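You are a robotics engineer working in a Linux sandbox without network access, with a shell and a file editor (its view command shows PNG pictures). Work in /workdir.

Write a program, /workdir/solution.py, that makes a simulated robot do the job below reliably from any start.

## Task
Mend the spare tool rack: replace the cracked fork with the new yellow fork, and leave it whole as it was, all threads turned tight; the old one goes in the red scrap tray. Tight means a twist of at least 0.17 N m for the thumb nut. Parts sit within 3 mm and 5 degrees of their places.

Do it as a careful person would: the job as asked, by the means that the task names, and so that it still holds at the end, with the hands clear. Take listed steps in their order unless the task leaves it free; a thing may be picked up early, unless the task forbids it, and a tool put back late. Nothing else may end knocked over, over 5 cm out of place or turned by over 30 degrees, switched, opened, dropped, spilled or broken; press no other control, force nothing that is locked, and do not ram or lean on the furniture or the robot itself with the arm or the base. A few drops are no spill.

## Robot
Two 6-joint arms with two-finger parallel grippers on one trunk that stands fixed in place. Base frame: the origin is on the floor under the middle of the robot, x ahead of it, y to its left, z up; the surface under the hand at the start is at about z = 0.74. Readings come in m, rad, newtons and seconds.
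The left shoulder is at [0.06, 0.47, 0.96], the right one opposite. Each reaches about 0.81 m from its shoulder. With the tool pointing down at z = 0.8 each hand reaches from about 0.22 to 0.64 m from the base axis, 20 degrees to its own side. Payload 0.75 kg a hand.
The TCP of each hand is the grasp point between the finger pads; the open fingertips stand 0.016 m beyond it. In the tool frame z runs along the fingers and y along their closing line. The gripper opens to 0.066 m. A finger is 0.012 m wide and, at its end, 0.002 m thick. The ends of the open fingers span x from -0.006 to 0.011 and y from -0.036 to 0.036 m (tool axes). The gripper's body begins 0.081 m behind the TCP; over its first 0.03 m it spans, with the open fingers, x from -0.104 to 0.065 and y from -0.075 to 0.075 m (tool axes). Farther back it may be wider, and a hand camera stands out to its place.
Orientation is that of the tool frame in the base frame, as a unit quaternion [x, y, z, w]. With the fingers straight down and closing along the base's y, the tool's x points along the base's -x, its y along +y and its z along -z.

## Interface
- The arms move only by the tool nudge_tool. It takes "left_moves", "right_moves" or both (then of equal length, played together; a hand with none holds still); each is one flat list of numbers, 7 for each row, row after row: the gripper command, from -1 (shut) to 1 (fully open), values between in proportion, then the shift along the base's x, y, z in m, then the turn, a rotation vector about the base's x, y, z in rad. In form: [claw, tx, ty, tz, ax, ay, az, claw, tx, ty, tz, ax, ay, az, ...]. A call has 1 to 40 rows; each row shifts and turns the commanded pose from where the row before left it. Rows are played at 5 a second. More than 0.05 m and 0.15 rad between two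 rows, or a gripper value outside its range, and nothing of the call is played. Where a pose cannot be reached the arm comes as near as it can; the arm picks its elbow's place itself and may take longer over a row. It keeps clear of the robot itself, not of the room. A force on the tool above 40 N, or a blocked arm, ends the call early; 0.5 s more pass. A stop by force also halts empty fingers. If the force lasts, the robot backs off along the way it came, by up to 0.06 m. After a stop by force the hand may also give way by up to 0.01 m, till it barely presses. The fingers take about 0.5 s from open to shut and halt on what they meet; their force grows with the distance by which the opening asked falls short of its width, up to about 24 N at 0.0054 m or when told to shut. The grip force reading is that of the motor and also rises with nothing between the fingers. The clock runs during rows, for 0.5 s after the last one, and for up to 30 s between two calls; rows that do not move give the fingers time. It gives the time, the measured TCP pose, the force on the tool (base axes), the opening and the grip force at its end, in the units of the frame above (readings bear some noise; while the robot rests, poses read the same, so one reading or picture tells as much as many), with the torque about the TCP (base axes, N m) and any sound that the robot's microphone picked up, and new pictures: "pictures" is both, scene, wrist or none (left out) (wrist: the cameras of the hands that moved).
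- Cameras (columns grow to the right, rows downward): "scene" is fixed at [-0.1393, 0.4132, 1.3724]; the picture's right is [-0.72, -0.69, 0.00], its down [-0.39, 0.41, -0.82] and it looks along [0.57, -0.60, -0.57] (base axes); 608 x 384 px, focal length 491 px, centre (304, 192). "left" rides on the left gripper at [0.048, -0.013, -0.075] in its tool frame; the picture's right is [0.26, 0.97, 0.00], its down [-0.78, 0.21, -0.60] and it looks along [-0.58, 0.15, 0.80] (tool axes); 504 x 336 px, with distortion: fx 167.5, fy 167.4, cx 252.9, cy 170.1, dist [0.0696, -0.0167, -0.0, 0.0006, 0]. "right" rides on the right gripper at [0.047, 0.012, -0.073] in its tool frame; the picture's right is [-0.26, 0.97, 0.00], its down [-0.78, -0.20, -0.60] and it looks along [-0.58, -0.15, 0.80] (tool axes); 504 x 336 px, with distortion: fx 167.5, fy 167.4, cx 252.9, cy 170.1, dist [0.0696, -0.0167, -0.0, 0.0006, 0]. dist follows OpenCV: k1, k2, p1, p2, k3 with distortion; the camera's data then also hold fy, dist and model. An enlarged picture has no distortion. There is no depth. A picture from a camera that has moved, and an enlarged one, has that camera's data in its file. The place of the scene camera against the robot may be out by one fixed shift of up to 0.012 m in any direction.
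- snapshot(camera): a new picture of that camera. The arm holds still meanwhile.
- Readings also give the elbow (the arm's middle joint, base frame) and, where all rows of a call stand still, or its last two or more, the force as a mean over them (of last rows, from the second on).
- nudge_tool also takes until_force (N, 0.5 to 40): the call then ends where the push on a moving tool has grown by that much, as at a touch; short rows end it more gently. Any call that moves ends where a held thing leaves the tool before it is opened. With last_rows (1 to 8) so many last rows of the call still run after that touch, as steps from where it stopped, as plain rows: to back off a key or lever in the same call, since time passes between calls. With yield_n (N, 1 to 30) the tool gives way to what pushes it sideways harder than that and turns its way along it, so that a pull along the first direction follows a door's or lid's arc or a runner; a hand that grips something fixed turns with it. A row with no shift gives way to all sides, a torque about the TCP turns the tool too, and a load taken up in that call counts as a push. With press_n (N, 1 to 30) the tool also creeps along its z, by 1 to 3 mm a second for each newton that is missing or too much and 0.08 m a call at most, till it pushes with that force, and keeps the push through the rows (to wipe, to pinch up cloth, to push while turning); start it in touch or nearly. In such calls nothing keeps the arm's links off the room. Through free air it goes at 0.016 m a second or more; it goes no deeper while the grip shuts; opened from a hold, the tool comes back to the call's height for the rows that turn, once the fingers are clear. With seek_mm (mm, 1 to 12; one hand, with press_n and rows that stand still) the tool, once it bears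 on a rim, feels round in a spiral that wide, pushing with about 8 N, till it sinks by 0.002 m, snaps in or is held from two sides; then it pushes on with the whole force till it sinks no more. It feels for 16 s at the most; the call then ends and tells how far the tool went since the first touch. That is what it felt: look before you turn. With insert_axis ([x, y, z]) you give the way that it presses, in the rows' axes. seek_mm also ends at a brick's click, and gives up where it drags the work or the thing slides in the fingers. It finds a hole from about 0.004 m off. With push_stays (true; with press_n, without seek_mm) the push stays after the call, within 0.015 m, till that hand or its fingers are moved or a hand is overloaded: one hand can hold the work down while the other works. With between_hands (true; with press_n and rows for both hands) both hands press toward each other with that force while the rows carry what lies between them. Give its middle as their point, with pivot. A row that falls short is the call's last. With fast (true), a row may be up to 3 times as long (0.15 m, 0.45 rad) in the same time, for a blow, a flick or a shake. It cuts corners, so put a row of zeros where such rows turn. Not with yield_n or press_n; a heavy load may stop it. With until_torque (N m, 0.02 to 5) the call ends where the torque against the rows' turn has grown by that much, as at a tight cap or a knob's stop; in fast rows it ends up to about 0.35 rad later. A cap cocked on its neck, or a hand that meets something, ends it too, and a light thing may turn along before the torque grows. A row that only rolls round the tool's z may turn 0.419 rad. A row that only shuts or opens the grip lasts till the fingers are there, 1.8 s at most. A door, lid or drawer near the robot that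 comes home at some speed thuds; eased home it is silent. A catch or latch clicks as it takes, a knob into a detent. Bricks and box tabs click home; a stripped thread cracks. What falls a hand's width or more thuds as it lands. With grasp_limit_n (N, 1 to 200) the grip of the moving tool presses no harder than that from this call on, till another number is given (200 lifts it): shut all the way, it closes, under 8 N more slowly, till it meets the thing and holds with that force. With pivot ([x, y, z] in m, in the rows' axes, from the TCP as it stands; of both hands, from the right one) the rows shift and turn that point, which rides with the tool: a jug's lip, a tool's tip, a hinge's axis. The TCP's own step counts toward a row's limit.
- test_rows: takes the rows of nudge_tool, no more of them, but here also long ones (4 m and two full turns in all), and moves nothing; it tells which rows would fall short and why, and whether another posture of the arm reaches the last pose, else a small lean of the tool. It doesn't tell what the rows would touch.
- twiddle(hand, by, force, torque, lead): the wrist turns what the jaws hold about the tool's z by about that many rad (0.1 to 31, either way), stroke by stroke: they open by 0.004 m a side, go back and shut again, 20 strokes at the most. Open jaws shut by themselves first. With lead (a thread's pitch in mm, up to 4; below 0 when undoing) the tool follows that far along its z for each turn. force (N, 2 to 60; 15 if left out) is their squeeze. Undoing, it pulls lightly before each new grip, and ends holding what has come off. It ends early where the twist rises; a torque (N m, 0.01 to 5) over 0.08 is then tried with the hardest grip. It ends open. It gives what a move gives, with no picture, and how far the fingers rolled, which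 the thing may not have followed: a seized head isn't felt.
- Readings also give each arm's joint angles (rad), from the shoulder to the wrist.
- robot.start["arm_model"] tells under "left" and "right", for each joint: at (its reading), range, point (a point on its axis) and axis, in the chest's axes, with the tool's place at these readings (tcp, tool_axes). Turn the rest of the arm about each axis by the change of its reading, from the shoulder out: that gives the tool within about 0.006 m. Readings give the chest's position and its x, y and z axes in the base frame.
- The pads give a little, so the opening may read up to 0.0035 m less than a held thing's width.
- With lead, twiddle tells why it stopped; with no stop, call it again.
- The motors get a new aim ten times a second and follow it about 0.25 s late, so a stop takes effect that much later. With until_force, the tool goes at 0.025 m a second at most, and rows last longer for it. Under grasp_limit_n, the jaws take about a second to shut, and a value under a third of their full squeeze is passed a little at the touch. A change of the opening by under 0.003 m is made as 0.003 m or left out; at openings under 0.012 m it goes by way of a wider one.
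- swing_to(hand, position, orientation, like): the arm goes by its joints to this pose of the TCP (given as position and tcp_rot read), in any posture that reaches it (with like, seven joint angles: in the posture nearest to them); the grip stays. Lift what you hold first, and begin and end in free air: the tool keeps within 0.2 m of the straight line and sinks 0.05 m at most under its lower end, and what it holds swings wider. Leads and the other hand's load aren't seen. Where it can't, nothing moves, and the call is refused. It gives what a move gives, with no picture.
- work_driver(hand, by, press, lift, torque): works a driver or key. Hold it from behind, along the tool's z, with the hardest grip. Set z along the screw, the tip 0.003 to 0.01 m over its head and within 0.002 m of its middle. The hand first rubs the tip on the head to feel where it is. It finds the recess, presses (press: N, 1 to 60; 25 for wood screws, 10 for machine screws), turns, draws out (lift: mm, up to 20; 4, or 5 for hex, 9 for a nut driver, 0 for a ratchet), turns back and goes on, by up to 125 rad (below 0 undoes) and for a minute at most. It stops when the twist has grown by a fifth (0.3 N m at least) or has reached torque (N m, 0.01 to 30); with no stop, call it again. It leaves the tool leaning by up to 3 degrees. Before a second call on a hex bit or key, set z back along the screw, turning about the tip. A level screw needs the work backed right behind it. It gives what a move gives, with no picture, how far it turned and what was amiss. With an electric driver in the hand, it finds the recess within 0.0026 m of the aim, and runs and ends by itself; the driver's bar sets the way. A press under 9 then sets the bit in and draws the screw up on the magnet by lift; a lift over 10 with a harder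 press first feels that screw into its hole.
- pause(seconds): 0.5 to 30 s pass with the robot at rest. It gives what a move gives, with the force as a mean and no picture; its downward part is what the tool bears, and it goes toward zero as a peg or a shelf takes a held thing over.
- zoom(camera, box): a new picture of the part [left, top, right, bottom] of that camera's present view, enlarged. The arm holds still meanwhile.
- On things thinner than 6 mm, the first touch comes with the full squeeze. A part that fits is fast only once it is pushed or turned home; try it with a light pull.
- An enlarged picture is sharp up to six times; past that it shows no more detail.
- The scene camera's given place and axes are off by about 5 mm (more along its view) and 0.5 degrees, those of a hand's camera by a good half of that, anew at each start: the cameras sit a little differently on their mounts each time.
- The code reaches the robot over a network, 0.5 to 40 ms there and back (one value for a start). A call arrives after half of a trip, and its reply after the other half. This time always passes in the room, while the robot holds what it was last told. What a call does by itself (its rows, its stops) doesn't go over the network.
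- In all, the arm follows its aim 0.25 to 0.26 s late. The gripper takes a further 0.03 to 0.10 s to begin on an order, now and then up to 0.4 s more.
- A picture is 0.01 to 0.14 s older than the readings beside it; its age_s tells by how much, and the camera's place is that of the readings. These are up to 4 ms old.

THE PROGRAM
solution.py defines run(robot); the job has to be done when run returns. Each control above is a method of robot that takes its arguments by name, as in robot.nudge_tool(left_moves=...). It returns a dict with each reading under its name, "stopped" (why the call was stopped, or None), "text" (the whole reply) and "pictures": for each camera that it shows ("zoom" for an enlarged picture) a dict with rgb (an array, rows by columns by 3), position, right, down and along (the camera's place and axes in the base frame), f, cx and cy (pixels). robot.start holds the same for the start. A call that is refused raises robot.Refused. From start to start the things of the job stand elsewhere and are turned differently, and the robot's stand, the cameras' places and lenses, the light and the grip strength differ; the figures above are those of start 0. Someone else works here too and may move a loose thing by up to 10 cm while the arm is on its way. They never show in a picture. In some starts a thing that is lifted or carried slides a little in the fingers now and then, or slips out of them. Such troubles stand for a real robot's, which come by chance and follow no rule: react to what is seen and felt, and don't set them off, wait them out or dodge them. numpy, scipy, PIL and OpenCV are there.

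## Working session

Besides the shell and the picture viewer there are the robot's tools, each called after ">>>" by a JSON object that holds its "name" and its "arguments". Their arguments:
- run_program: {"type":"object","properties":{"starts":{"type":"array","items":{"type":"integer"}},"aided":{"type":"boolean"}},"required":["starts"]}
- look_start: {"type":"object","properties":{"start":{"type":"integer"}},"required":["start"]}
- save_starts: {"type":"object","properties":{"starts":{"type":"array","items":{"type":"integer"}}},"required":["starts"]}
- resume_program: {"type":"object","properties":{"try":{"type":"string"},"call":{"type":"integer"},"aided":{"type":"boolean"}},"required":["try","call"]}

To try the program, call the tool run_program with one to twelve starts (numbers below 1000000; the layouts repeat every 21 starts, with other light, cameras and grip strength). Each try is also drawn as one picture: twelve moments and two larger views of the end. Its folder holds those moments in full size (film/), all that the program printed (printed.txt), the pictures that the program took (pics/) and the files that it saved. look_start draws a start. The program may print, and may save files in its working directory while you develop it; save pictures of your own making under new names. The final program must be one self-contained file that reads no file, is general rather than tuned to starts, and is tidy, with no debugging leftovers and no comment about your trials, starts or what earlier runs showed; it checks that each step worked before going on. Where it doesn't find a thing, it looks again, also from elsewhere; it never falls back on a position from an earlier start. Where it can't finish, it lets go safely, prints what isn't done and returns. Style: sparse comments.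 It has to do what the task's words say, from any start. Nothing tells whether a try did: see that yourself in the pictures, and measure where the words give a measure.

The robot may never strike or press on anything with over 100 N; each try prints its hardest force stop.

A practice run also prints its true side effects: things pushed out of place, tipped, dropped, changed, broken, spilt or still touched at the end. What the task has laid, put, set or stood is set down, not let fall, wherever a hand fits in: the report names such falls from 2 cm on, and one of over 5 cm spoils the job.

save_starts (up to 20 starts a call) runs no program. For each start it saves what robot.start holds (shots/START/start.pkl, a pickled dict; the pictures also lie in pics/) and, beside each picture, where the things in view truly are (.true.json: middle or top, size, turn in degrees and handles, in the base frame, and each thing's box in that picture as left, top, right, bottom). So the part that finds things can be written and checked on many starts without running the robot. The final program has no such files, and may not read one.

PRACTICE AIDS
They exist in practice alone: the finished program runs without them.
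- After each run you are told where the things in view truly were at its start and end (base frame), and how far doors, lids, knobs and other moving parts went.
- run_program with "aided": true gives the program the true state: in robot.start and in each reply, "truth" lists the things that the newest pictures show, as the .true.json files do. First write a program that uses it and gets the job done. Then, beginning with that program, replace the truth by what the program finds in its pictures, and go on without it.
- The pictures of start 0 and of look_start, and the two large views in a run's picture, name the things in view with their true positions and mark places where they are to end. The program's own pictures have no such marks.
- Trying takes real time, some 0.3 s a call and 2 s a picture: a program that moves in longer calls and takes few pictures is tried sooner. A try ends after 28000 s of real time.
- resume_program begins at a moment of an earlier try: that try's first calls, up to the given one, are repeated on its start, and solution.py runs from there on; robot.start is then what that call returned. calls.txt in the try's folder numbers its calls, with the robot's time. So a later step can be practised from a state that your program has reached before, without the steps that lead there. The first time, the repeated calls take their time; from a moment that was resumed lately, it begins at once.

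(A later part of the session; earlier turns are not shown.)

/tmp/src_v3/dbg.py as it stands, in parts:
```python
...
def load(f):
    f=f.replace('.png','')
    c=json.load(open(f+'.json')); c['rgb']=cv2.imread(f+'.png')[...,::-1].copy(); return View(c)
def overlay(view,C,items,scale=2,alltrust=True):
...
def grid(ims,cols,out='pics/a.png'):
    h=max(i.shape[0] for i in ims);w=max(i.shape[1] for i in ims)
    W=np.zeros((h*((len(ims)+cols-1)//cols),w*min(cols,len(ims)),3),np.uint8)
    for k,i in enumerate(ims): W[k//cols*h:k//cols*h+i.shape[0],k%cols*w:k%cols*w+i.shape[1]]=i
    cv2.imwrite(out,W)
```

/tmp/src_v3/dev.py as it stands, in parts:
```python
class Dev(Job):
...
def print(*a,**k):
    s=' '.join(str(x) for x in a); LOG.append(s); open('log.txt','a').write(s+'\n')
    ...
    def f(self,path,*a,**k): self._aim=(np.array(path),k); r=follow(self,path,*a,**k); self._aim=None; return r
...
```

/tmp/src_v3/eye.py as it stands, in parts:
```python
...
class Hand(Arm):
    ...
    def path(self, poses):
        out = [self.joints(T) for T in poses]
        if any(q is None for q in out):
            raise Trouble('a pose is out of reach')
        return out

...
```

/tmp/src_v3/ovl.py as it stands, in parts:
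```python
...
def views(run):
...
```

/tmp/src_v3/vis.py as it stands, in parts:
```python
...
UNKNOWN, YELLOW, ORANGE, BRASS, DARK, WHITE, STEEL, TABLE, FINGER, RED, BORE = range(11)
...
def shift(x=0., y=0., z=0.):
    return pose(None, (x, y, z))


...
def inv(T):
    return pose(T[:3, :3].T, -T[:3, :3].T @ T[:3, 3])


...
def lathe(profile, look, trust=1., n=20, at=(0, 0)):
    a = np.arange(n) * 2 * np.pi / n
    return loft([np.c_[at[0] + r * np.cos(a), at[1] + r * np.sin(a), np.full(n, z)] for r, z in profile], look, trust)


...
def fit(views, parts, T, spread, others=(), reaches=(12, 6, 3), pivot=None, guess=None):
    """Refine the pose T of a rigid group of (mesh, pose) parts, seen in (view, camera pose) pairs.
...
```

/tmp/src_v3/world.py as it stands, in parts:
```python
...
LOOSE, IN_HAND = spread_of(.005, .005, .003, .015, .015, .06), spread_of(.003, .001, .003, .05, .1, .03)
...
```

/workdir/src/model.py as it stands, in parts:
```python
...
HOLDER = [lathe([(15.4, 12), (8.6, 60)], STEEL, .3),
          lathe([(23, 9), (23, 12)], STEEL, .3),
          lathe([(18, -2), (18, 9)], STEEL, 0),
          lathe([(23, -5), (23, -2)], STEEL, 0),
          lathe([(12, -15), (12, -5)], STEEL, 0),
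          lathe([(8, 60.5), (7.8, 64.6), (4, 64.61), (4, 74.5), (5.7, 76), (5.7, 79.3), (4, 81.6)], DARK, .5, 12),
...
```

```bash
cd /workdir; grep -n "===" runs/064_start13/log.txt | tr '\n' ';' | cut -c1-1500; echo; awk '/=== bring_holder/{c++} c>=2' runs/064_start13/log.txt | head -75 | cut -c1-215
```

```text
35:=== pull_holder_ call 83 t 182;41:=== offer_holder_ call 106 t 223;43:=== hand_over_left call 109 t 227;52:=== hold_aside_ call 138 t 270;54:=== stage_new call 142 t 281;55:=== bring_holder_ call 142 t 281;64:=== carry_aside_ call 172 t 354;66:=== stage_new call 177 t 369;92:=== offer_holder_ call 254 t 493;94:=== hand_over_left call 259 t 511;103:=== hold_aside_ call 291 t 565;105:=== bring_holder_ call 294 t 574;114:=== hang_holder_ call 324 t 646;330:    print('=== %s call %d t %.0f'%(name,self.robot.n,self.robot.t)); dump(self,'%d_%s'%(self.robot.n,name)); super().persist(step,*a);

=== bring_holder_ call 294 t 574
    look 303 0.63 [-0.1  0.3 -0. ] [ 0.1  0.1 -0.1]
    measure 305 tool holder 0.63 [ 1.5  0.9 -2.7] [ 0.6 -0.3  0.1]
    measure 308 tool holder 0.54 [ 0.   0.4 -1.1] [ 0.4  0.2 -0.2]
    measure 312 tool holder 0.57 [-0.  -0.1 -0.2] [-0.  0. -0.]
    measure 315 tool holder 0.71 [-5.6 -2.3 -3.6] [-0.7  0.4 -0.2]
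315   634 true at   [ 0.  -0.2 -0.4] [ 0.2 -0.9  0.3] w50.0 | [-202.4   -2.4    1.4] [-1.2  0.9 -1.4] | ['[-202.   -2.   -2.] yaw 169 tilt 179']
317   640 true gripped [ 0.7  0.2 -0.4] [ 0.3 -0.9  0.2] w29.5 | [-202.5   -2.3    1. ] [-1.2  0.9 -1.2] | ['[-202.   -2.   -2.] yaw 169 tilt 179']
323   646 true handed [1.5 0.1 0.8] [ 0.4 -1.2 -0.2] w29.5 | [-201.6   -2.5    1.9] [-1.   0.8 -1.4] | ['[-201.   -2.    0.] yaw 169 tilt 179']
=== hang_holder_ call 324 t 646
    measure 328 tool holder 0.67 [-5.  -1.7 -2.8] [-0.4  1.5  1. ]
329   661 true      [ 0.4 -0.7 -0.6] [ 0.1 -0.2 -0.5] w29.5 | [-149.6   -0.6    9.8] [ 0.1 -0.2 -0.5] | ['[-143.    1.   11.] yaw 169 tilt 176']
    look 334 0.73 [ 0. -0.  0.] [-0.  -0.   0.1]
    measure 336 tool holder 0.66 [-0. -0.  0.] [ 0. -0.  0.]
343   680 true before [ 0.1 -0.4 -0.3] [ 0.1  0.2 -0.3] w29.5 | [-115.    -0.3    5.2] [ 0.1  0.2 -0.3] | ['[-108.    2.    6.] yaw 169 tilt 176']
345   682 true -0.106 [ 0.1 -0.5 -0.7] [-0.   0.1 -0.1] w29.5 | [-105.9   -0.4    4.8] [-0.   0.1 -0.1] | ['[-100.    1.    6.] yaw 169 tilt 179']
347   683 true -0.098 [-1.2  1.3 -1. ] [0.  0.3 0.2] w29.5 | [-99.2   1.3   4.6] [0.  0.3 0.2] | ['[-93.   3.   6.] yaw 170 tilt 179']
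349   685 true -0.091 [-4.4  2.4 -1.3] [-0.   0.3  0.3] w29.3 | [-95.4   2.3   4.3] [-0.   0.3  0.3] | ['[-90.   4.   6.] yaw 170 tilt 176']
    look 358 0.76 [0.1 0.3 0.4] [0.1 0.  0. ]
    measure 360 tool holder 0.66 [ 0.3  0.  -0.2] [-1.  2.  0.]
365   707 true before [ 0.4  0.1 -0.3] [ 0.1 -0.   0. ] w29.3 | [-114.6    0.1    5.2] [ 0.1 -0.   0. ] | ['[-108.    2.    7.] yaw 170 tilt 177']
367   709 true -0.106 [-0.6 -1.  -0.4] [ 0.2  0.2 -0. ] w29.3 | [-106.7   -0.9    5.1] [ 0.2  0.2 -0. ] | ['[-101.    1.    6.] yaw 170 tilt 179']
369   711 true -0.098 [-1.4  1.1 -0.9] [0.3 0.2 0. ] w29.3 | [-99.4   1.2   4.6] [0.3 0.2 0. ] | ['[-95.   3.   6.] yaw 170 tilt 177']
371   713 true -0.091 [-4.4  2.2 -1.4] [0.1 0.3 0.5] w29.3 | [-95.5   2.1   4.2] [0.1 0.3 0.5] | ['[-91.   4.   6.] yaw 170 tilt 176']
    look 376 0.77 [-0.2 -0.1  0.3] [ 0. -0.  0.]
    measure 378 tool holder 0.82 [0.7 0.3 0.7] [-1.6  4.1  0.2]
381   728 true before [ 0.1  0.1 -0.1] [ 0.2  0.  -0.2] w29.0 | [-115.     0.2    5.4] [ 0.2  0.  -0.2] | ['[-109.    2.    6.] yaw 169 tilt 176']
383   730 true -0.106 [-0.3 -0.8 -1.8] [ 0.2  0.4 -0. ] w29.0 | [-106.5   -0.7    3.8] [ 0.2  0.4 -0. ] | ['[-100.    1.    5.] yaw 169 tilt 176']
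385   731 true -0.098 [-0.4 -0.  -1.9] [0.1 0.5 0.1] w29.0 | [-98.6  -0.    3.7] [0.1 0.5 0.1] | ['[-93.   2.   4.] yaw 170 tilt 176']
387   733 true -0.091 [ 0.8 -0.6 -1.5] [-0.1  0.1  0.2] w29.0 | [-90.2  -0.7   4. ] [-0.1  0.1  0.2] | ['[-85.   1.   5.] yaw 170 tilt 178']
389   734 true -0.086 [-1.4 -1.3 -2.5] [-0.2  0.4  0. ] w29.0 | [-87.5  -1.3   3.1] [-0.2  0.4  0. ] | ['[-82.   0.   4.] yaw 170 tilt 179']
391   736 true -0.082 [-3.3 -0.  -1.7] [-0.2  0.2  0.1] w29.0 | [-85.3  -0.1   3.8] [-0.2  0.2  0.1] | ['[-81.   1.   5.] yaw 171 tilt 177']
    look 396 0.72 [0.1 0.1 0.3] [ 0.  -0.1 -0. ]
    measure 398 tool holder 0.77 [ 0.4 -0.  -0.2] [-2.9  4.2 -0.2]
405   757 true before [-0.4 -0.5 -0.4] [ 0.   0.  -0.3] w29.0 | [-115.5   -0.4    5.1] [ 0.   0.  -0.3] | ['[-110.    2.    6.] yaw 171 tilt 177']
407   759 true -0.106 [-0.2 -1.  -0.9] [-0.2 -0.   0.1] w29.0 | [-106.2   -1.1    4.7] [-0.2 -0.   0.1] | ['[-101.    1.    6.] yaw 171 tilt 177']
409   760 true -0.098 [-1.1  0.8 -0.7] [0.1 0.2 0.2] w28.8 | [-99.1   0.8   4.8] [0.1 0.2 0.2] | ['[-95.   2.   6.] yaw 171 tilt 178']
411   762 true -0.091 [-0.4  0.2 -1. ] [0.1 0.4 0.1] w28.8 | [-91.5   0.2   4.6] [0.1 0.4 0.1] | ['[-88.   2.   5.] yaw 171 tilt 178']
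413   764 true -0.086 [-0.3 -1.2 -1.7] [ 0.   0.4 -0.1] w28.8 | [-86.4  -1.2   3.9] [ 0.   0.4 -0.1] | ['[-83.   0.   5.] yaw 170 tilt 178']
415   765 true -0.082 [-2.6 -0.6 -1.9] [-0.2  0.3  0.2] w28.8 | [-84.7  -0.7   3.7] [-0.2  0.3  0.2] | ['[-81.   1.   5.] yaw 171 tilt 177']
417   767 true -0.079 [-4.4 -0.1 -2. ] [-0.   0.5  0.2] w28.8 | [-83.6  -0.1   3.6] [-0.   0.5  0.2] | ['[-81.   1.   5.] yaw 171 tilt 176']
    measure 420 tool holder 0.74 [ 0.8 -0.   0.1] [-2.3  5.   0.4]
    look 424 0.74 [-0.3 -0.2 -0.2] [-0.1 -0.1 -0. ]
    measure 426 tool holder 0.78 [0.1 0.1 0.2] [ 0.2 -0.9 -0.1]
433   794 true before [ 0.6 -0.9  0.7] [ 0.3 -0.1 -0.3] w28.5 | [-114.4   -0.7    7.2] [ 0.3 -0.1 -0.3] | ['[-110.    2.    7.] yaw 170 tilt 177']
435   796 true -0.106 [-0.3 -1.4 -0.5] [-0.1  0.1 -0.2] w28.5 | [-106.3   -1.4    6. ] [-0.1  0.1 -0.2] | ['[-102.    1.    6.] yaw 170 tilt 177']
437   798 true -0.098 [-1.5  0.5 -0.3] [0.  0.3 0.1] w28.5 | [-99.6   0.5   6.3] [0.  0.3 0.1] | ['[-97.   2.   6.] yaw 171 tilt 176']
439   800 true -0.091 [-1.2  0.4 -1.4] [0.1 0.4 0.1] w28.5 | [-92.4   0.4   5.2] [0.1 0.4 0.1] | ['[-90.   2.   5.] yaw 170 tilt 176']
441   801 true -0.086 [-2.   0.2 -1.6] [ 0.3  0.5 -0.1] w28.5 | [-88.2   0.3   5. ] [ 0.3  0.5 -0.1] | ['[-86.   2.   5.] yaw 170 tilt 176']
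443   803 true -0.082 [-4.1  0.  -1.7] [0.2 0.6 0. ] w28.5 | [-86.4   0.1   4.9] [0.2 0.6 0. ] | ['[-84.   1.   5.] yaw 170 tilt 176']
    look 448 0.74 [-0.  -0.1  0.3] [ 0. -0.  0.]
    measure 450 tool holder 0.73 [-3.1 -0.5 -3.2] [-1.7  5.5  1.2]
453   818 true before [-0.   0.1 -0.2] [-0.1  0.2  0.1] w28.5 | [-115.1    0.1    4.3] [-0.1  0.2  0.1] | ['[-108.    2.    8.] yaw 169 tilt 178']
455   820 true -0.106 [-0.6 -0.7 -0.9] [-0.3 -0.1  0. ] w28.3 | [-106.5   -0.8    3.6] [-0.3 -0.1  0. ] | ['[-100.    1.    7.] yaw 169 tilt 180']
457   822 true -0.098 [-2.2  1.4 -1.2] [-0.1 -0.1  0.5] w28.3 | [-100.2    1.2    3.3] [-0.1 -0.1  0.5] | ['[-96.   3.   7.] yaw 170 tilt 174']
459   824 true -0.091 [-5.4  2.5 -1.5] [-0.1 -0.   0.5] w28.3 | [-96.3   2.3   3. ] [-0.1 -0.   0.5] | ['[-92.   4.   6.] yaw 170 tilt 174']
    look 465 0.69 [0.  0.2 0.9] [ 0.  -0.1 -0. ]
    measure 467 tool holder 0.89 [ 0.7 -0.1 -0.3] [-3.1  6.6  0.4]
474   845 true before [-0.4 -0.1 -0.2] [-0.   0.1  0.2] w28.3 | [-115.4   -0.2    5.3] [-0.   0.1  0.2] | ['[-110.    2.    9.] yaw 169 tilt 179']
476   847 true -0.106 [-0.1 -1.3 -1. ] [ 0.   0.3 -0.2] w28.3 | [-106.3   -1.2    4.6] [ 0.   0.3 -0.2] | ['[-101.    1.    8.] yaw 168 tilt 179']
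478   848 true -0.098 [-1.8  0.7 -0.6] [0.1 0.2 0. ] w28.0 | [-99.9   0.7   4.9] [0.1 0.2 0. ] | ['[-98.   1.   8.] yaw 169 tilt 169']
480   850 true -0.091 [-4.2  2.3  1.4] [0.1 0.  0.4] w28.0 | [-95.2   2.3   6.9] [0.1 0.  0.4] | ['[-96.   2.  10.] yaw 171 tilt 163']
    look 485 0.61 [-0.  -0.1  0.5] [ 0. -0. -0.]
    measure 487 tool holder 0.48 [-3.3 -1.4  7.4] [-5.3 13.3  0.1]
494   871 true before [ 0.6 -1.1 -0.4] [ 0.1  0.  -0.3] w27.8 | [-114.5   -1.     6.1] [ 0.1  0.  -0.3] | ['[-106.    2.    3.] yaw 169 tilt 177']
496   873 true -0.106 [-0.1 -1.5 -1.5] [-0.   0.1 -0.5] w27.8 | [-106.2   -1.4    5. ] [-0.   0.1 -0.5] | ['[-98.   2.   2.] yaw 168 tilt 177']
498   875 true -0.098 [-3.6 -0.2 -1.3] [-0.1  0.  -0.2] w28.0 | [-101.7   -0.2    5.2] [-0.1  0.  -0.2] | ['[-95.   3.   2.] yaw 170 tilt 173']
    look 502 0.77 [-0.5 -0.2  1.3] [0. 0. 0.]
    measure 504 tool holder 0.41 [ 3.4 -0.   1.6] [-0.7  2.8 -0.3]
511   909 true before [-0.4  0.6 -0. ] [-0.1 -0.1  0. ] w27.8 | [-115.3    0.5    4.5] [-0.1 -0.1  0. ] | ['[-111.    4.   -2.] yaw 170 tilt 176']
513   910 true -0.106 [ 0.6 -2.1  0.4] [-0.3 -0.  -0.6] w27.8 | [-105.5   -2.1    4.9] [-0.3 -0.  -0.6] | ['[-101.    2.   -1.] yaw 169 tilt 176']
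515   912 true -0.098 [-2.5 -1.1 -0.8] [-0.3 -0.3 -0.4] w27.8 | [-100.4   -1.2    3.7] [-0.3 -0.3 -0.4] | ['[-96.   2.  -2.] yaw 170 tilt 176']
517   914 true -0.091 [-6.2  0.1  1.5] [-0.  -0.8 -0.4] w27.2 | [-96.9   0.1   5.8] [-0.  -0.8 -0.4] | ['[-95.   3.  -2.] yaw 172 tilt 172']
    look 523 0.69 [-0.   0.   0.3] [ 0.1  0.  -0.1]
    measure 525 tool holder 0.43 [-0.1 -0.   0.3] [-0.2  0.5 -0. ]
```

```bash
cd /workdir && cat src/ovl.py; python3 src/ovl.py 064_start13 312 315 328 336 378 420 2>&1 | tail -3
```

```text
import sys,glob,pickle
from dbg import *
def views(run):
    d=glob.glob(f'runs/{run}*')[0]; calls=[l.split() for l in open(d+'/calls.txt')]
    zs=[int(c[0]) for c in calls if c[3]=='zoom']; fs=sorted(glob.glob(d+'/pics/*_zoom.png'),key=lambda f:int(f.split('/')[-1].split('_')[0]))
    files=dict(zip(zs[len(zs)-len(fs):],fs)); cams=pickle.load(open(d+'/cams.pkl','rb'))
    def get(n):
        n=min((k for k in cams if k in files),key=lambda k:abs(k-n)); C,items,tip=cams[n]
        return load(files[n]),C,[(eval(k),L) for k,L in items],tip,n
    return get
```

View /workdir/pics/a.png

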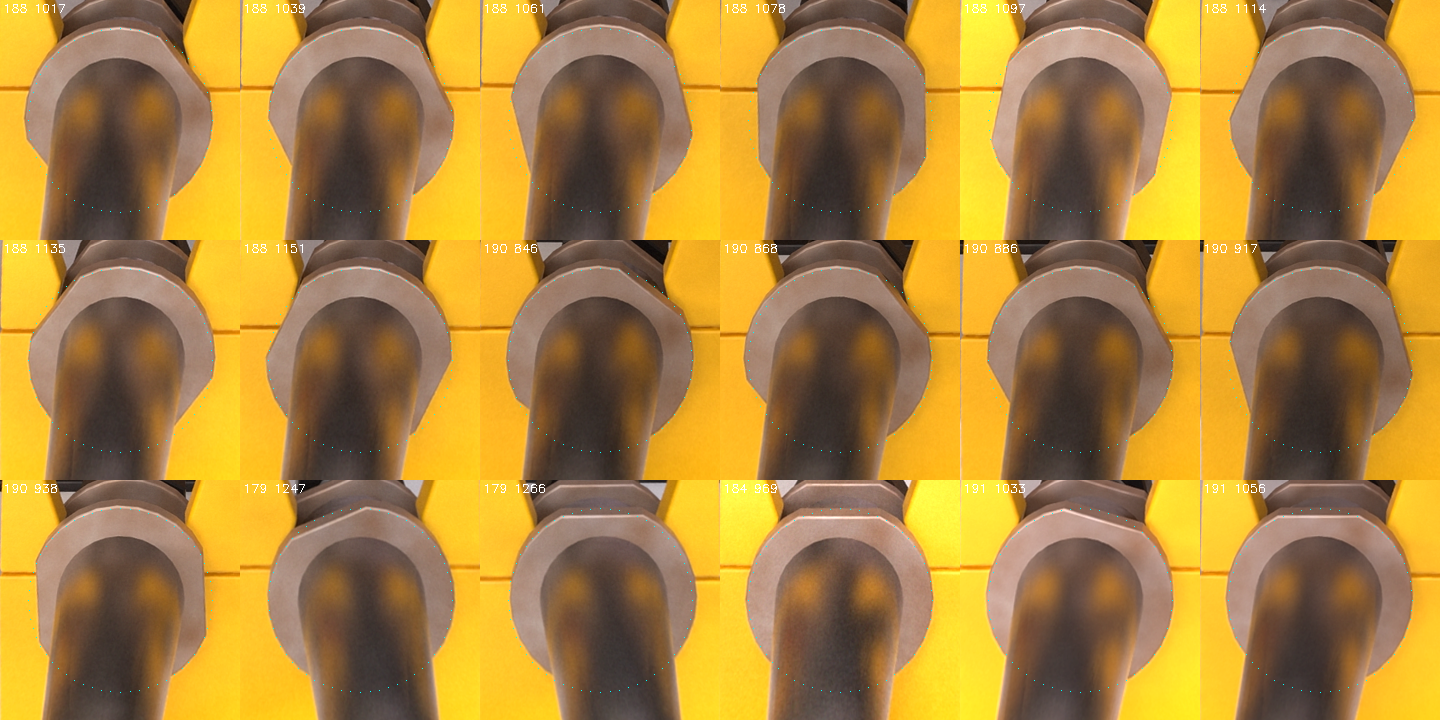

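```bash
cd /workdir && cat > /tmp/o.py <<'EOF'
import sys; sys.path.insert(0,'/workdir/src')
from ovl import *
get=views(sys.argv[1]); ims=[]
for n in sys.argv[2:]:
    v,C,items,tip,k=get(int(n)); im=overlay(v,C,items,1.5,False); cv2.putText(im,str(k),(3,18),0,.6,(255,255,255)); ims.append(im)
grid(ims,2)
EOF
python3 /tmp/o.py 064_start13 312 315 328 420
```

```text
(no output)
```

View /workdir/pics/a.png

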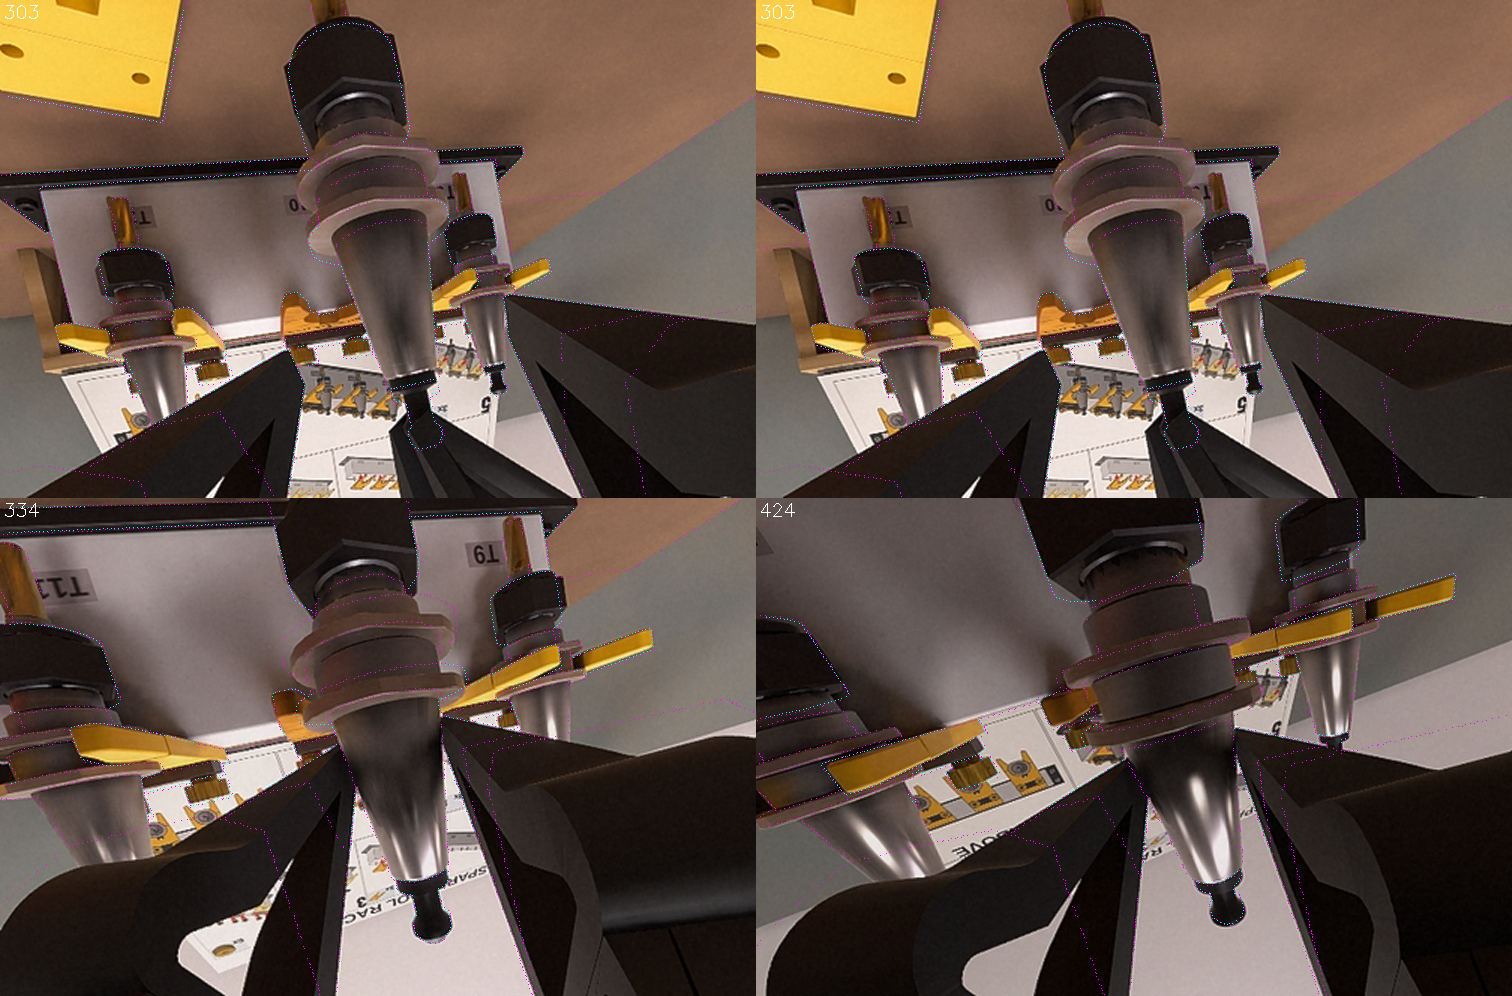

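```bash
cd /workdir && sed -n 300,340p runs/064_start13/calls.txt | grep -v nudge | tr '\n' ';'; ls runs/064_start13/pics | grep -c zoom.png; grep -c zoom runs/064_start13/calls.txt; python3 - <<'EOF'
import pickle,glob,re,numpy as np
c=pickle.load(open('runs/064_start13/cams.pkl','rb')); print([k for k in c if 290<k<430])
for d in sorted(glob.glob('runs/0[56]*/log.txt')):
    L=[l for l in open(d) if 'true before' in l or 'true handed' in l]; out=[]
    for l in L:
        p=l.split('|'); 
        try:
            e=np.array(re.findall(r'-?\d+\.?\d*',p[1])[:3],float); t=np.array(re.findall(r'-?\d+\.?\d*',p[2])[:3],float); out.append(('B' if 'before' in l else 'h')+'%.0f/%.0f'%((e-t)[0],(e-t)[2]))
        except Exception: pass
    if out: print(d[5:-8],' '.join(out[:9]))
EOF
```

```text
300 608.7 s pause;301 608.7 s zoom;302 610.0 s pause;303 610.0 s zoom;305 617.6 s pause;306 617.7 s zoom;308 625.2 s swing_to;309 626.2 s pause;310 626.2 s zoom;312 634.2 s pause;313 634.2 s zoom;314 639.0 s snapshot;316 640.0 s snapshot;322 646.5 s snapshot;323 647.2 s swing_to;325 653.8 s pause;326 653.8 s zoom;328 660.9 s snapshot;330 663.8 s swing_to;331 664.8 s pause;332 664.8 s zoom;333 666.1 s pause;334 666.1 s zoom;340 678.5 s swing_to;140
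140
[303, 305, 308, 312, 315, 328, 334, 336, 358, 360, 376, 378, 396, 398, 420, 424, 426]
050_start130 h0/-4 h-0/1 B0/1
050_start131 h1/4 h-4/3 B-5/0 B-2/0
050_start135 h-0/-4 h-3/5 B-4/2
050_start136 h-1/2 h-1/4 B-0/1
050_start139 h-1/-2 h-1/3 B-5/0 B-5/1 B-4/1
050_start140 h0/2 h-2/3 B-1/1
050_start141 h-0/1 h-2/3 B-2/1 B-1/1 B-2/1 B-1/1 B-1/2
050_start143 h-1/2
050_start144 h-2/-3 h-2/1 B-2/1
050_start145 h-1/2 h-0/4 B0/2
050_start146 h-1/2 h-1/3 B-0/2
050_start147 h0/-3 h-2/2 B-3/-0
056_start156 h-0/-3 h-1/1 B-8/-2 B-8/-1 B-7/-2 B-6/-2 B-6/-1
056_start165 h-1/-4 h-2/0 B-2/-0
057_start105 h1/-3
057_start154 h-0/-3
064_start1 h-2/2 h-2/1 h-2/2 h-0/1 B-0/2
064_start12 h0/-2 h-1/1 h0/3 h-0/2 B-1/1
064_start13 h-1/-2 h0/1 h-1/4 h-1/2 B-7/-1 B-7/-2 B-6/-1 B-6/-1 B-4/0
064_start16 h-2/3 h1/-2 h-1/3
064_start20 h1/2 h-2/3 h1/1
064_start7 h0/-3 h1/1 h-1/2 h-2/1 B-2/0
```

```bash
cd /workdir && cat > /tmp/inh.py <<'EOF'
import sys,glob,re; sys.path.insert(0,'/workdir/src')
from mock import *
from dbg import load,overlay,grid
import model
def data():
  out=[]
  for lg in sorted(glob.glob('runs/0[56]*/log.txt')):
    d=lg[:-8]
    if not glob.glob(d+'/cams.pkl'): continue
    calls=[l.split() for l in open(d+'/calls.txt')]
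    zs=[int(c[0]) for c in calls if c[3]=='zoom']; fs=sorted(glob.glob(d+'/pics/*_zoom.png'),key=lambda f:int(f.split('/')[-1].split('_')[0]))
    files=dict(zip(zs[len(zs)-len(fs):],fs)); cams=pickle.load(open(d+'/cams.pkl','rb')); last=None; k=0
    for l in open(lg):
        m=re.match(r' +measure (\d+) tool holder',l)
        if m: last=int(m.group(1))
        if 'true before' in l and k<3:
            p=l.split('|'); e=np.array(re.findall(r'-?\d+\.?\d*',p[1])[:3],float); t=np.array(re.findall(r'-?\d+\.?\d*',p[2])[:3],float)
            z=[z for z in range(last-8,last+1) if z in files and z-2 in files]
            if len(t)<3 or not z or last not in cams: continue
            C,items,tip=cams[last]; T=[L for n,L in items if n=='HOLDER[0]'][-1]
            others=[(eval(n),L) for n,L in items if not(n.startswith('HOLDER') and np.allclose(L,T))]
            out.append((d[5:],load(files[z[-1]]),C,others,tip,shift(*(t-e)/1000)@T)); k+=1
  return out
if __name__=='__main__':
  D=data(); print(len(D))
  H=list(HOLDER)
  def var(**k):
    h=list(H)
    for i,m in k.items(): h[int(i[1])]=m
    return h
  knob=lambda t,s=0:lathe([(8+s, 60.5), (7.8+s, 64.6), (4+s, 64.61), (4+s, 74.5), (5.7+s, 76), (5.7+s, 79.3), (4+s, 81.6)], DARK, t, 12)
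  V={'base':H,'hex18.7':var(m6=lathe([(18.7,-42),(18.7,-20)],DARK,.3)),'hex0':var(m6=lathe([(17,-42),(17,-20)],DARK,0)),
     'hex18':var(m6=lathe([(18,-42),(18,-20)],DARK,.3)),'hex.1':var(m6=lathe([(18,-42),(18,-20)],DARK,.1)),
     'taper+':var(m0=lathe([(15.9,12),(8.9,60)],STEEL,.3)),'knob+':var(m5=knob(.5,.3)),'knob0':var(m5=knob(0))}
  for name,h in list(V.items())[int(sys.argv[1])::2]:
    errs=[]
    for d,v,C,others,tip,T in D:
        pv=inv(T)@tip; it=[(m,np.eye(4)) for m in h]; G=T
        for _ in range(2): G,sh,_=fit([(v,C)],it,G,IN_HAND,others,(12,8,4,3),pv)
        errs.append(np.r_[(G-T)[:3,3]*1000,sh*10])
    errs=np.array(errs); print(name,'mean',errs.mean(0),'sd',errs.std(0),'x',errs[:,0].round().astype(int),flush=True)
EOF
export OMP_NUM_THREADS=1; python3 /tmp/inh.py 0 > /tmp/t0.txt & python3 /tmp/inh.py 1 > /tmp/t1.txt; wait; cat /tmp/t0.txt /tmp/t1.txt
python3 - <<'EOF'
import sys; sys.path.insert(0,'/tmp')
from inh import *
D=data(); sel=[[e for e in D if k in e[0]][0] for k in ('064_start13','156','139','064_start12')]
grid([overlay(v,C,[(m,T) for m in HOLDER]+o,1.5,False) for d,v,C,o,tip,T in sel],2)
EOF
```

```text
26
base mean [-1.  -0.2  1.1  6.5] sd [0.4 0.8 0.6 0.4] x [ 0  0 -1 -1 -1 -2 -1 -1 -1 -1 -1 -2 -1 -1 -1 -1 -1 -1 -1 -1 -1 -2 -1 -1 -1 -1]
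hex0 mean [-0.5 -0.1  1.   8.1] sd [0.4 0.3 0.6 0.5] x [ 0  0  0 -1  0 -1  0 -1 -1 -1 -1 -1 -1 -1 -1  0  0  0  0  0 -1 -1 -1 -1  0  0]
hex.1 mean [-0.7 -0.   1.1  7.6] sd [0.4 0.4 0.6 0.5] x [-1  0  0 -1 -1 -1  0 -1 -1 -1 -1 -1 -1 -1 -1  0  0  0  0 -1 -1 -1 -2 -1 -1  0]
knob+ mean [-1.1 -0.2  1.3  6.2] sd [0.4 0.8 0.5 0.4] x [ 0 -1 -1 -1 -2 -2 -1 -1 -1 -1 -1 -2 -1 -1 -1 -1 -1 -1 -1 -1 -1 -2 -2 -1 -1 -1]
26
hex18.7 mean [-0.1  0.1  1.   6.8] sd [0.6 0.5 0.6 0.5] x [ 0  0  1  1  0  0  1  1  0 -2 -2  0  1  0  0  0  0  0  0  0 -1  0  0  0  0  0]
hex18 mean [-0.9  0.   1.1  7. ] sd [0.6 0.7 0.6 0.4] x [-1  0  0 -1 -1 -1 -1 -1 -1 -2 -1 -2 -1 -1 -1  0  0  0  0  0 -1 -2 -2 -1 -1 -1]
taper+ mean [-0.9 -0.2  1.   6.6] sd [0.4 0.7 0.6 0.5] x [ 0  0  0 -1 -1 -1 -1 -1 -1 -1 -1 -2 -1 -2 -1  0 -1 -1 -1 -1 -1 -1 -1 -1 -1  0]
knob0 mean [-1.  -0.2  0.9  4.6] sd [0.5 0.8 0.7 0.7] x [ 0  0  0 -1 -2 -1 -1 -1 -1 -1 -2 -2 -1 -1  0 -1 -1 -1 -1 -1  0 -2 -1 -1 -1 -1]
```

View /workdir/pics/a.png

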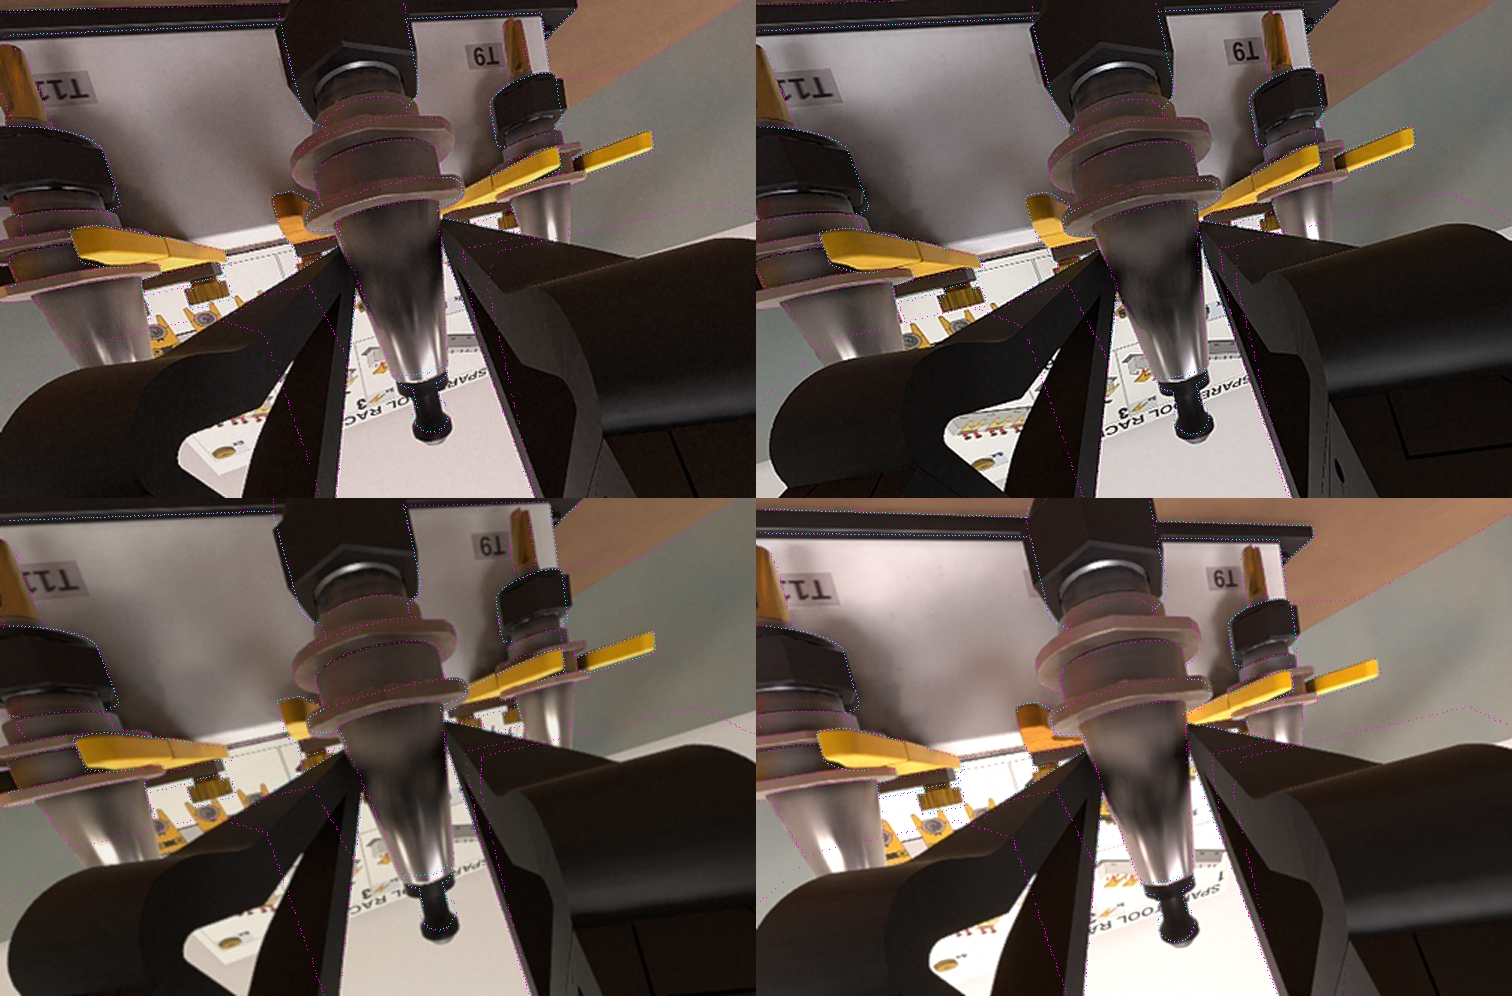

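```bash
cd /workdir && grep -n "HOLDER" -r src/*.py | head -30 && sed -n 1,80p src/model.py
```

```text
src/dev.py:20:CAMS={}; REG={id(eval(k)):k for k in 'NUT_SHAPES[0] NUT_SHAPES[47] NUT_SHAPES[90] NUT_SHAPES[180] FORK OLD_FORK STRIP NUT STUD RAIL BASE TABLE_TOP'.split()+['HOLDER[%d]'%i for i in range(len(HOLDER))]+['TRAY[%d]'%i for i in range(5)]+['DRILLED_STRIP[%d]'%i for i in range(3)]+['FINGERS[%d][%d]'%(s,i) for s in(-1,1) for i in range(3)]}
src/job.py:8:NUT_OPENING, HOOK, HOLDER_WEIGHT = .034, .003, 4.5
src/job.py:687:        G, width, hand.load, holder.mounted = holder.home @ holder.hold.T, hand.width, HOLDER_WEIGHT, True
src/job.py:783:        hand.load = HOLDER_WEIGHT
src/job.py:871:        view = self.close_up(hand, [(HOLDER[1], self.holder.T)], .004)
src/model.py:26:HOLDER = [lathe([(15.4, 12), (8.6, 60)], STEEL, .3),
src/model.py:45:    return parts + ([(m, shift(SEAT_X, y)) for m in HOLDER] if holder else [])
src/plan.py:28:HOLDER_SLICES = [(box(-r, r, -.41 * r, .41 * r, low, high, UNKNOWN), turn(z=k * np.pi / 4)) for k in range(4)
src/world.py:95:        self.holder = Part('tool holder', HOLDER, shift(SEAT_X), .03, (0, 0, .023), .008)
src/world.py:123:            slices = [(m, T @ L) for mesh, T in parts if mesh is HOLDER[0] for m, L in HOLDER_SLICES]
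src/world.py:124:            parts = [item for item in parts if item[0] not in HOLDER] + slices
from vis import *

# Rack frame: origin between the studs of the middle fork on the rail's top, x to the back, z up.
PITCH, STUD_Y, SEAT_X, TABLE_Z, RAIL_Z = .1085, .022, -.057, -.105, .845
FORK_H, STRIP_H, FLANGE, FLAT, KNOB_Z = .009, .008, .023, .0207, .0776


def fork_mesh(look):
    arc = [(-57 + 19 * np.cos(a), 19 * np.sin(a)) for a in np.linspace(np.pi / 2, .39, 6)]
    half = [(25, 32), (-62, 31.9), (-80, 31.4), (-98, 30.3), (-99.7, 28.5), (-99.7, 24), (-98, 22.3),
            (-74.5, 16.1), (-62, 18.9)] + arc + [(-28, 6.1)]
    return prism(half + [(x, -y) for x, y in half[::-1]], 0, 9, look)


FORK, OLD_FORK = fork_mesh(YELLOW), fork_mesh(ORANGE)
STRIP = box(-9, 9, -31, 31, 0, 8, DARK, .7)
DRILLED_STRIP = [box(-9, 9, -31, 31, 0, 8, DARK, .25)] + [lathe([(3.4, 8), (3.4, 8.05)], BORE, at=(0, y)) for y in (-22, 22)]
NUT = lathe([(7, 0), (7, 4), (11, 4.01), (11, 14)], BRASS, .7)
# From the nut's own frame to a level one on the table, for each angle at which it can rest (degrees).
NUT_LIES = {lie: shift(z=height) @ turn(y=np.radians(lie)) @ shift(z=-.009)
            for lie, height in ((0, .009), (47, .011), (90, .0105), (180, .005))}
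NUT_SHAPES = {lie: Mesh(apply(L, NUT.verts) / MM, NUT.faces, BRASS, NUT.trust) for lie, L in NUT_LIES.items()}
STUD = lathe([(3, 0), (3, 26.5), (2, 28)], STEEL, 0, 10)
RAIL = box(-33, 25, -154, 154, -99, 0, WHITE, .3)
BASE = box(-37.5, 32, -179, 179, -105, -99, DARK, .3)
HOLDER = [lathe([(15.4, 12), (8.6, 60)], STEEL, .3),
          lathe([(23, 9), (23, 12)], STEEL, .3),
          lathe([(18, -2), (18, 9)], STEEL, 0),
          lathe([(23, -5), (23, -2)], STEEL, 0),
          lathe([(12, -15), (12, -5)], STEEL, 0),
          lathe([(8, 60.5), (7.8, 64.6), (4, 64.61), (4, 74.5), (5.7, 76), (5.7, 79.3), (4, 81.6)], DARK, .5, 12),
          lathe([(17, -42), (17, -20)], DARK, .3),
          lathe([(5, -75), (5, -42)], BRASS, 0, 8)]
SHADE = box(25, 74, -200, 200, -105, -15, DARK, 0)
TABLE_TOP = box(-250, 60, -700, 350, -200, -105, TABLE, 0)
TRAY = [box(-79, 79, -61, 61, 0, 2, RED), box(-79, -75, -61, 61, 0, 25, RED), box(75, 79, -61, 61, 0, 25, RED),
        box(-79, 79, -61, -57, 0, 25, RED), box(-79, 79, 57, 61, 0, 25, RED)]


def station(y, fork=FORK, strip=True, nuts=(-1, 1), holder=True):
    parts = [(STUD, shift(0, y + s * STUD_Y)) for s in (-1, 1) if s not in nuts]
    parts += [(NUT, shift(0, y + s * STUD_Y, FORK_H + STRIP_H)) for s in nuts]
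    parts += [(fork, shift(0, y))] if fork else []
    parts += [(STRIP, shift(0, y, FORK_H))] if strip else []
    return parts + ([(m, shift(SEAT_X, y)) for m in HOLDER] if holder else [])


def rack_parts(**middle):
    return station(0, **middle) + station(PITCH) + station(-PITCH) + [(m, np.eye(4)) for m in (RAIL, BASE, TABLE_TOP)]


def finger_meshes(s):
    flip = lambda ring: [(x, s * y, z) for x, y, z in ring[::s]]
    tip = loft([flip([(-13.1, 3, -14), (13.4, 3, -14), (13.4, 15.9, -14), (-6, 14, -14)]),
                flip([(-2.1, 0, 15.9), (7.7, 0, 16), (7.7, 1.95, 16), (-2.1, 1.95, 15.9)])], FINGER)
    neck = [(-12.5, 3.3, -13), (13, 3.3, -13), (13, 15, -13), (-25, 6, -50), (17, 6, -38), (17, 27, -38), (-20, 25, -50)]
    root = [(-22, 6, -50), (-22, 26, -50)] + [(x, y, z) for x, z in ((18, -35), (28, -42), (28, -52), (20, -82), (-16, -82))
                                              for y in (4, 27)]
    return [tip] + [hull(flip(part), FINGER, 0) for part in (neck, root)]


FINGERS = {s: finger_meshes(s) for s in (-1, 1)}


def fingers(width):
    return [(m, shift(-.003, s * width / 2, -.016)) for s in (-1, 1) for m in FINGERS[s]]
```

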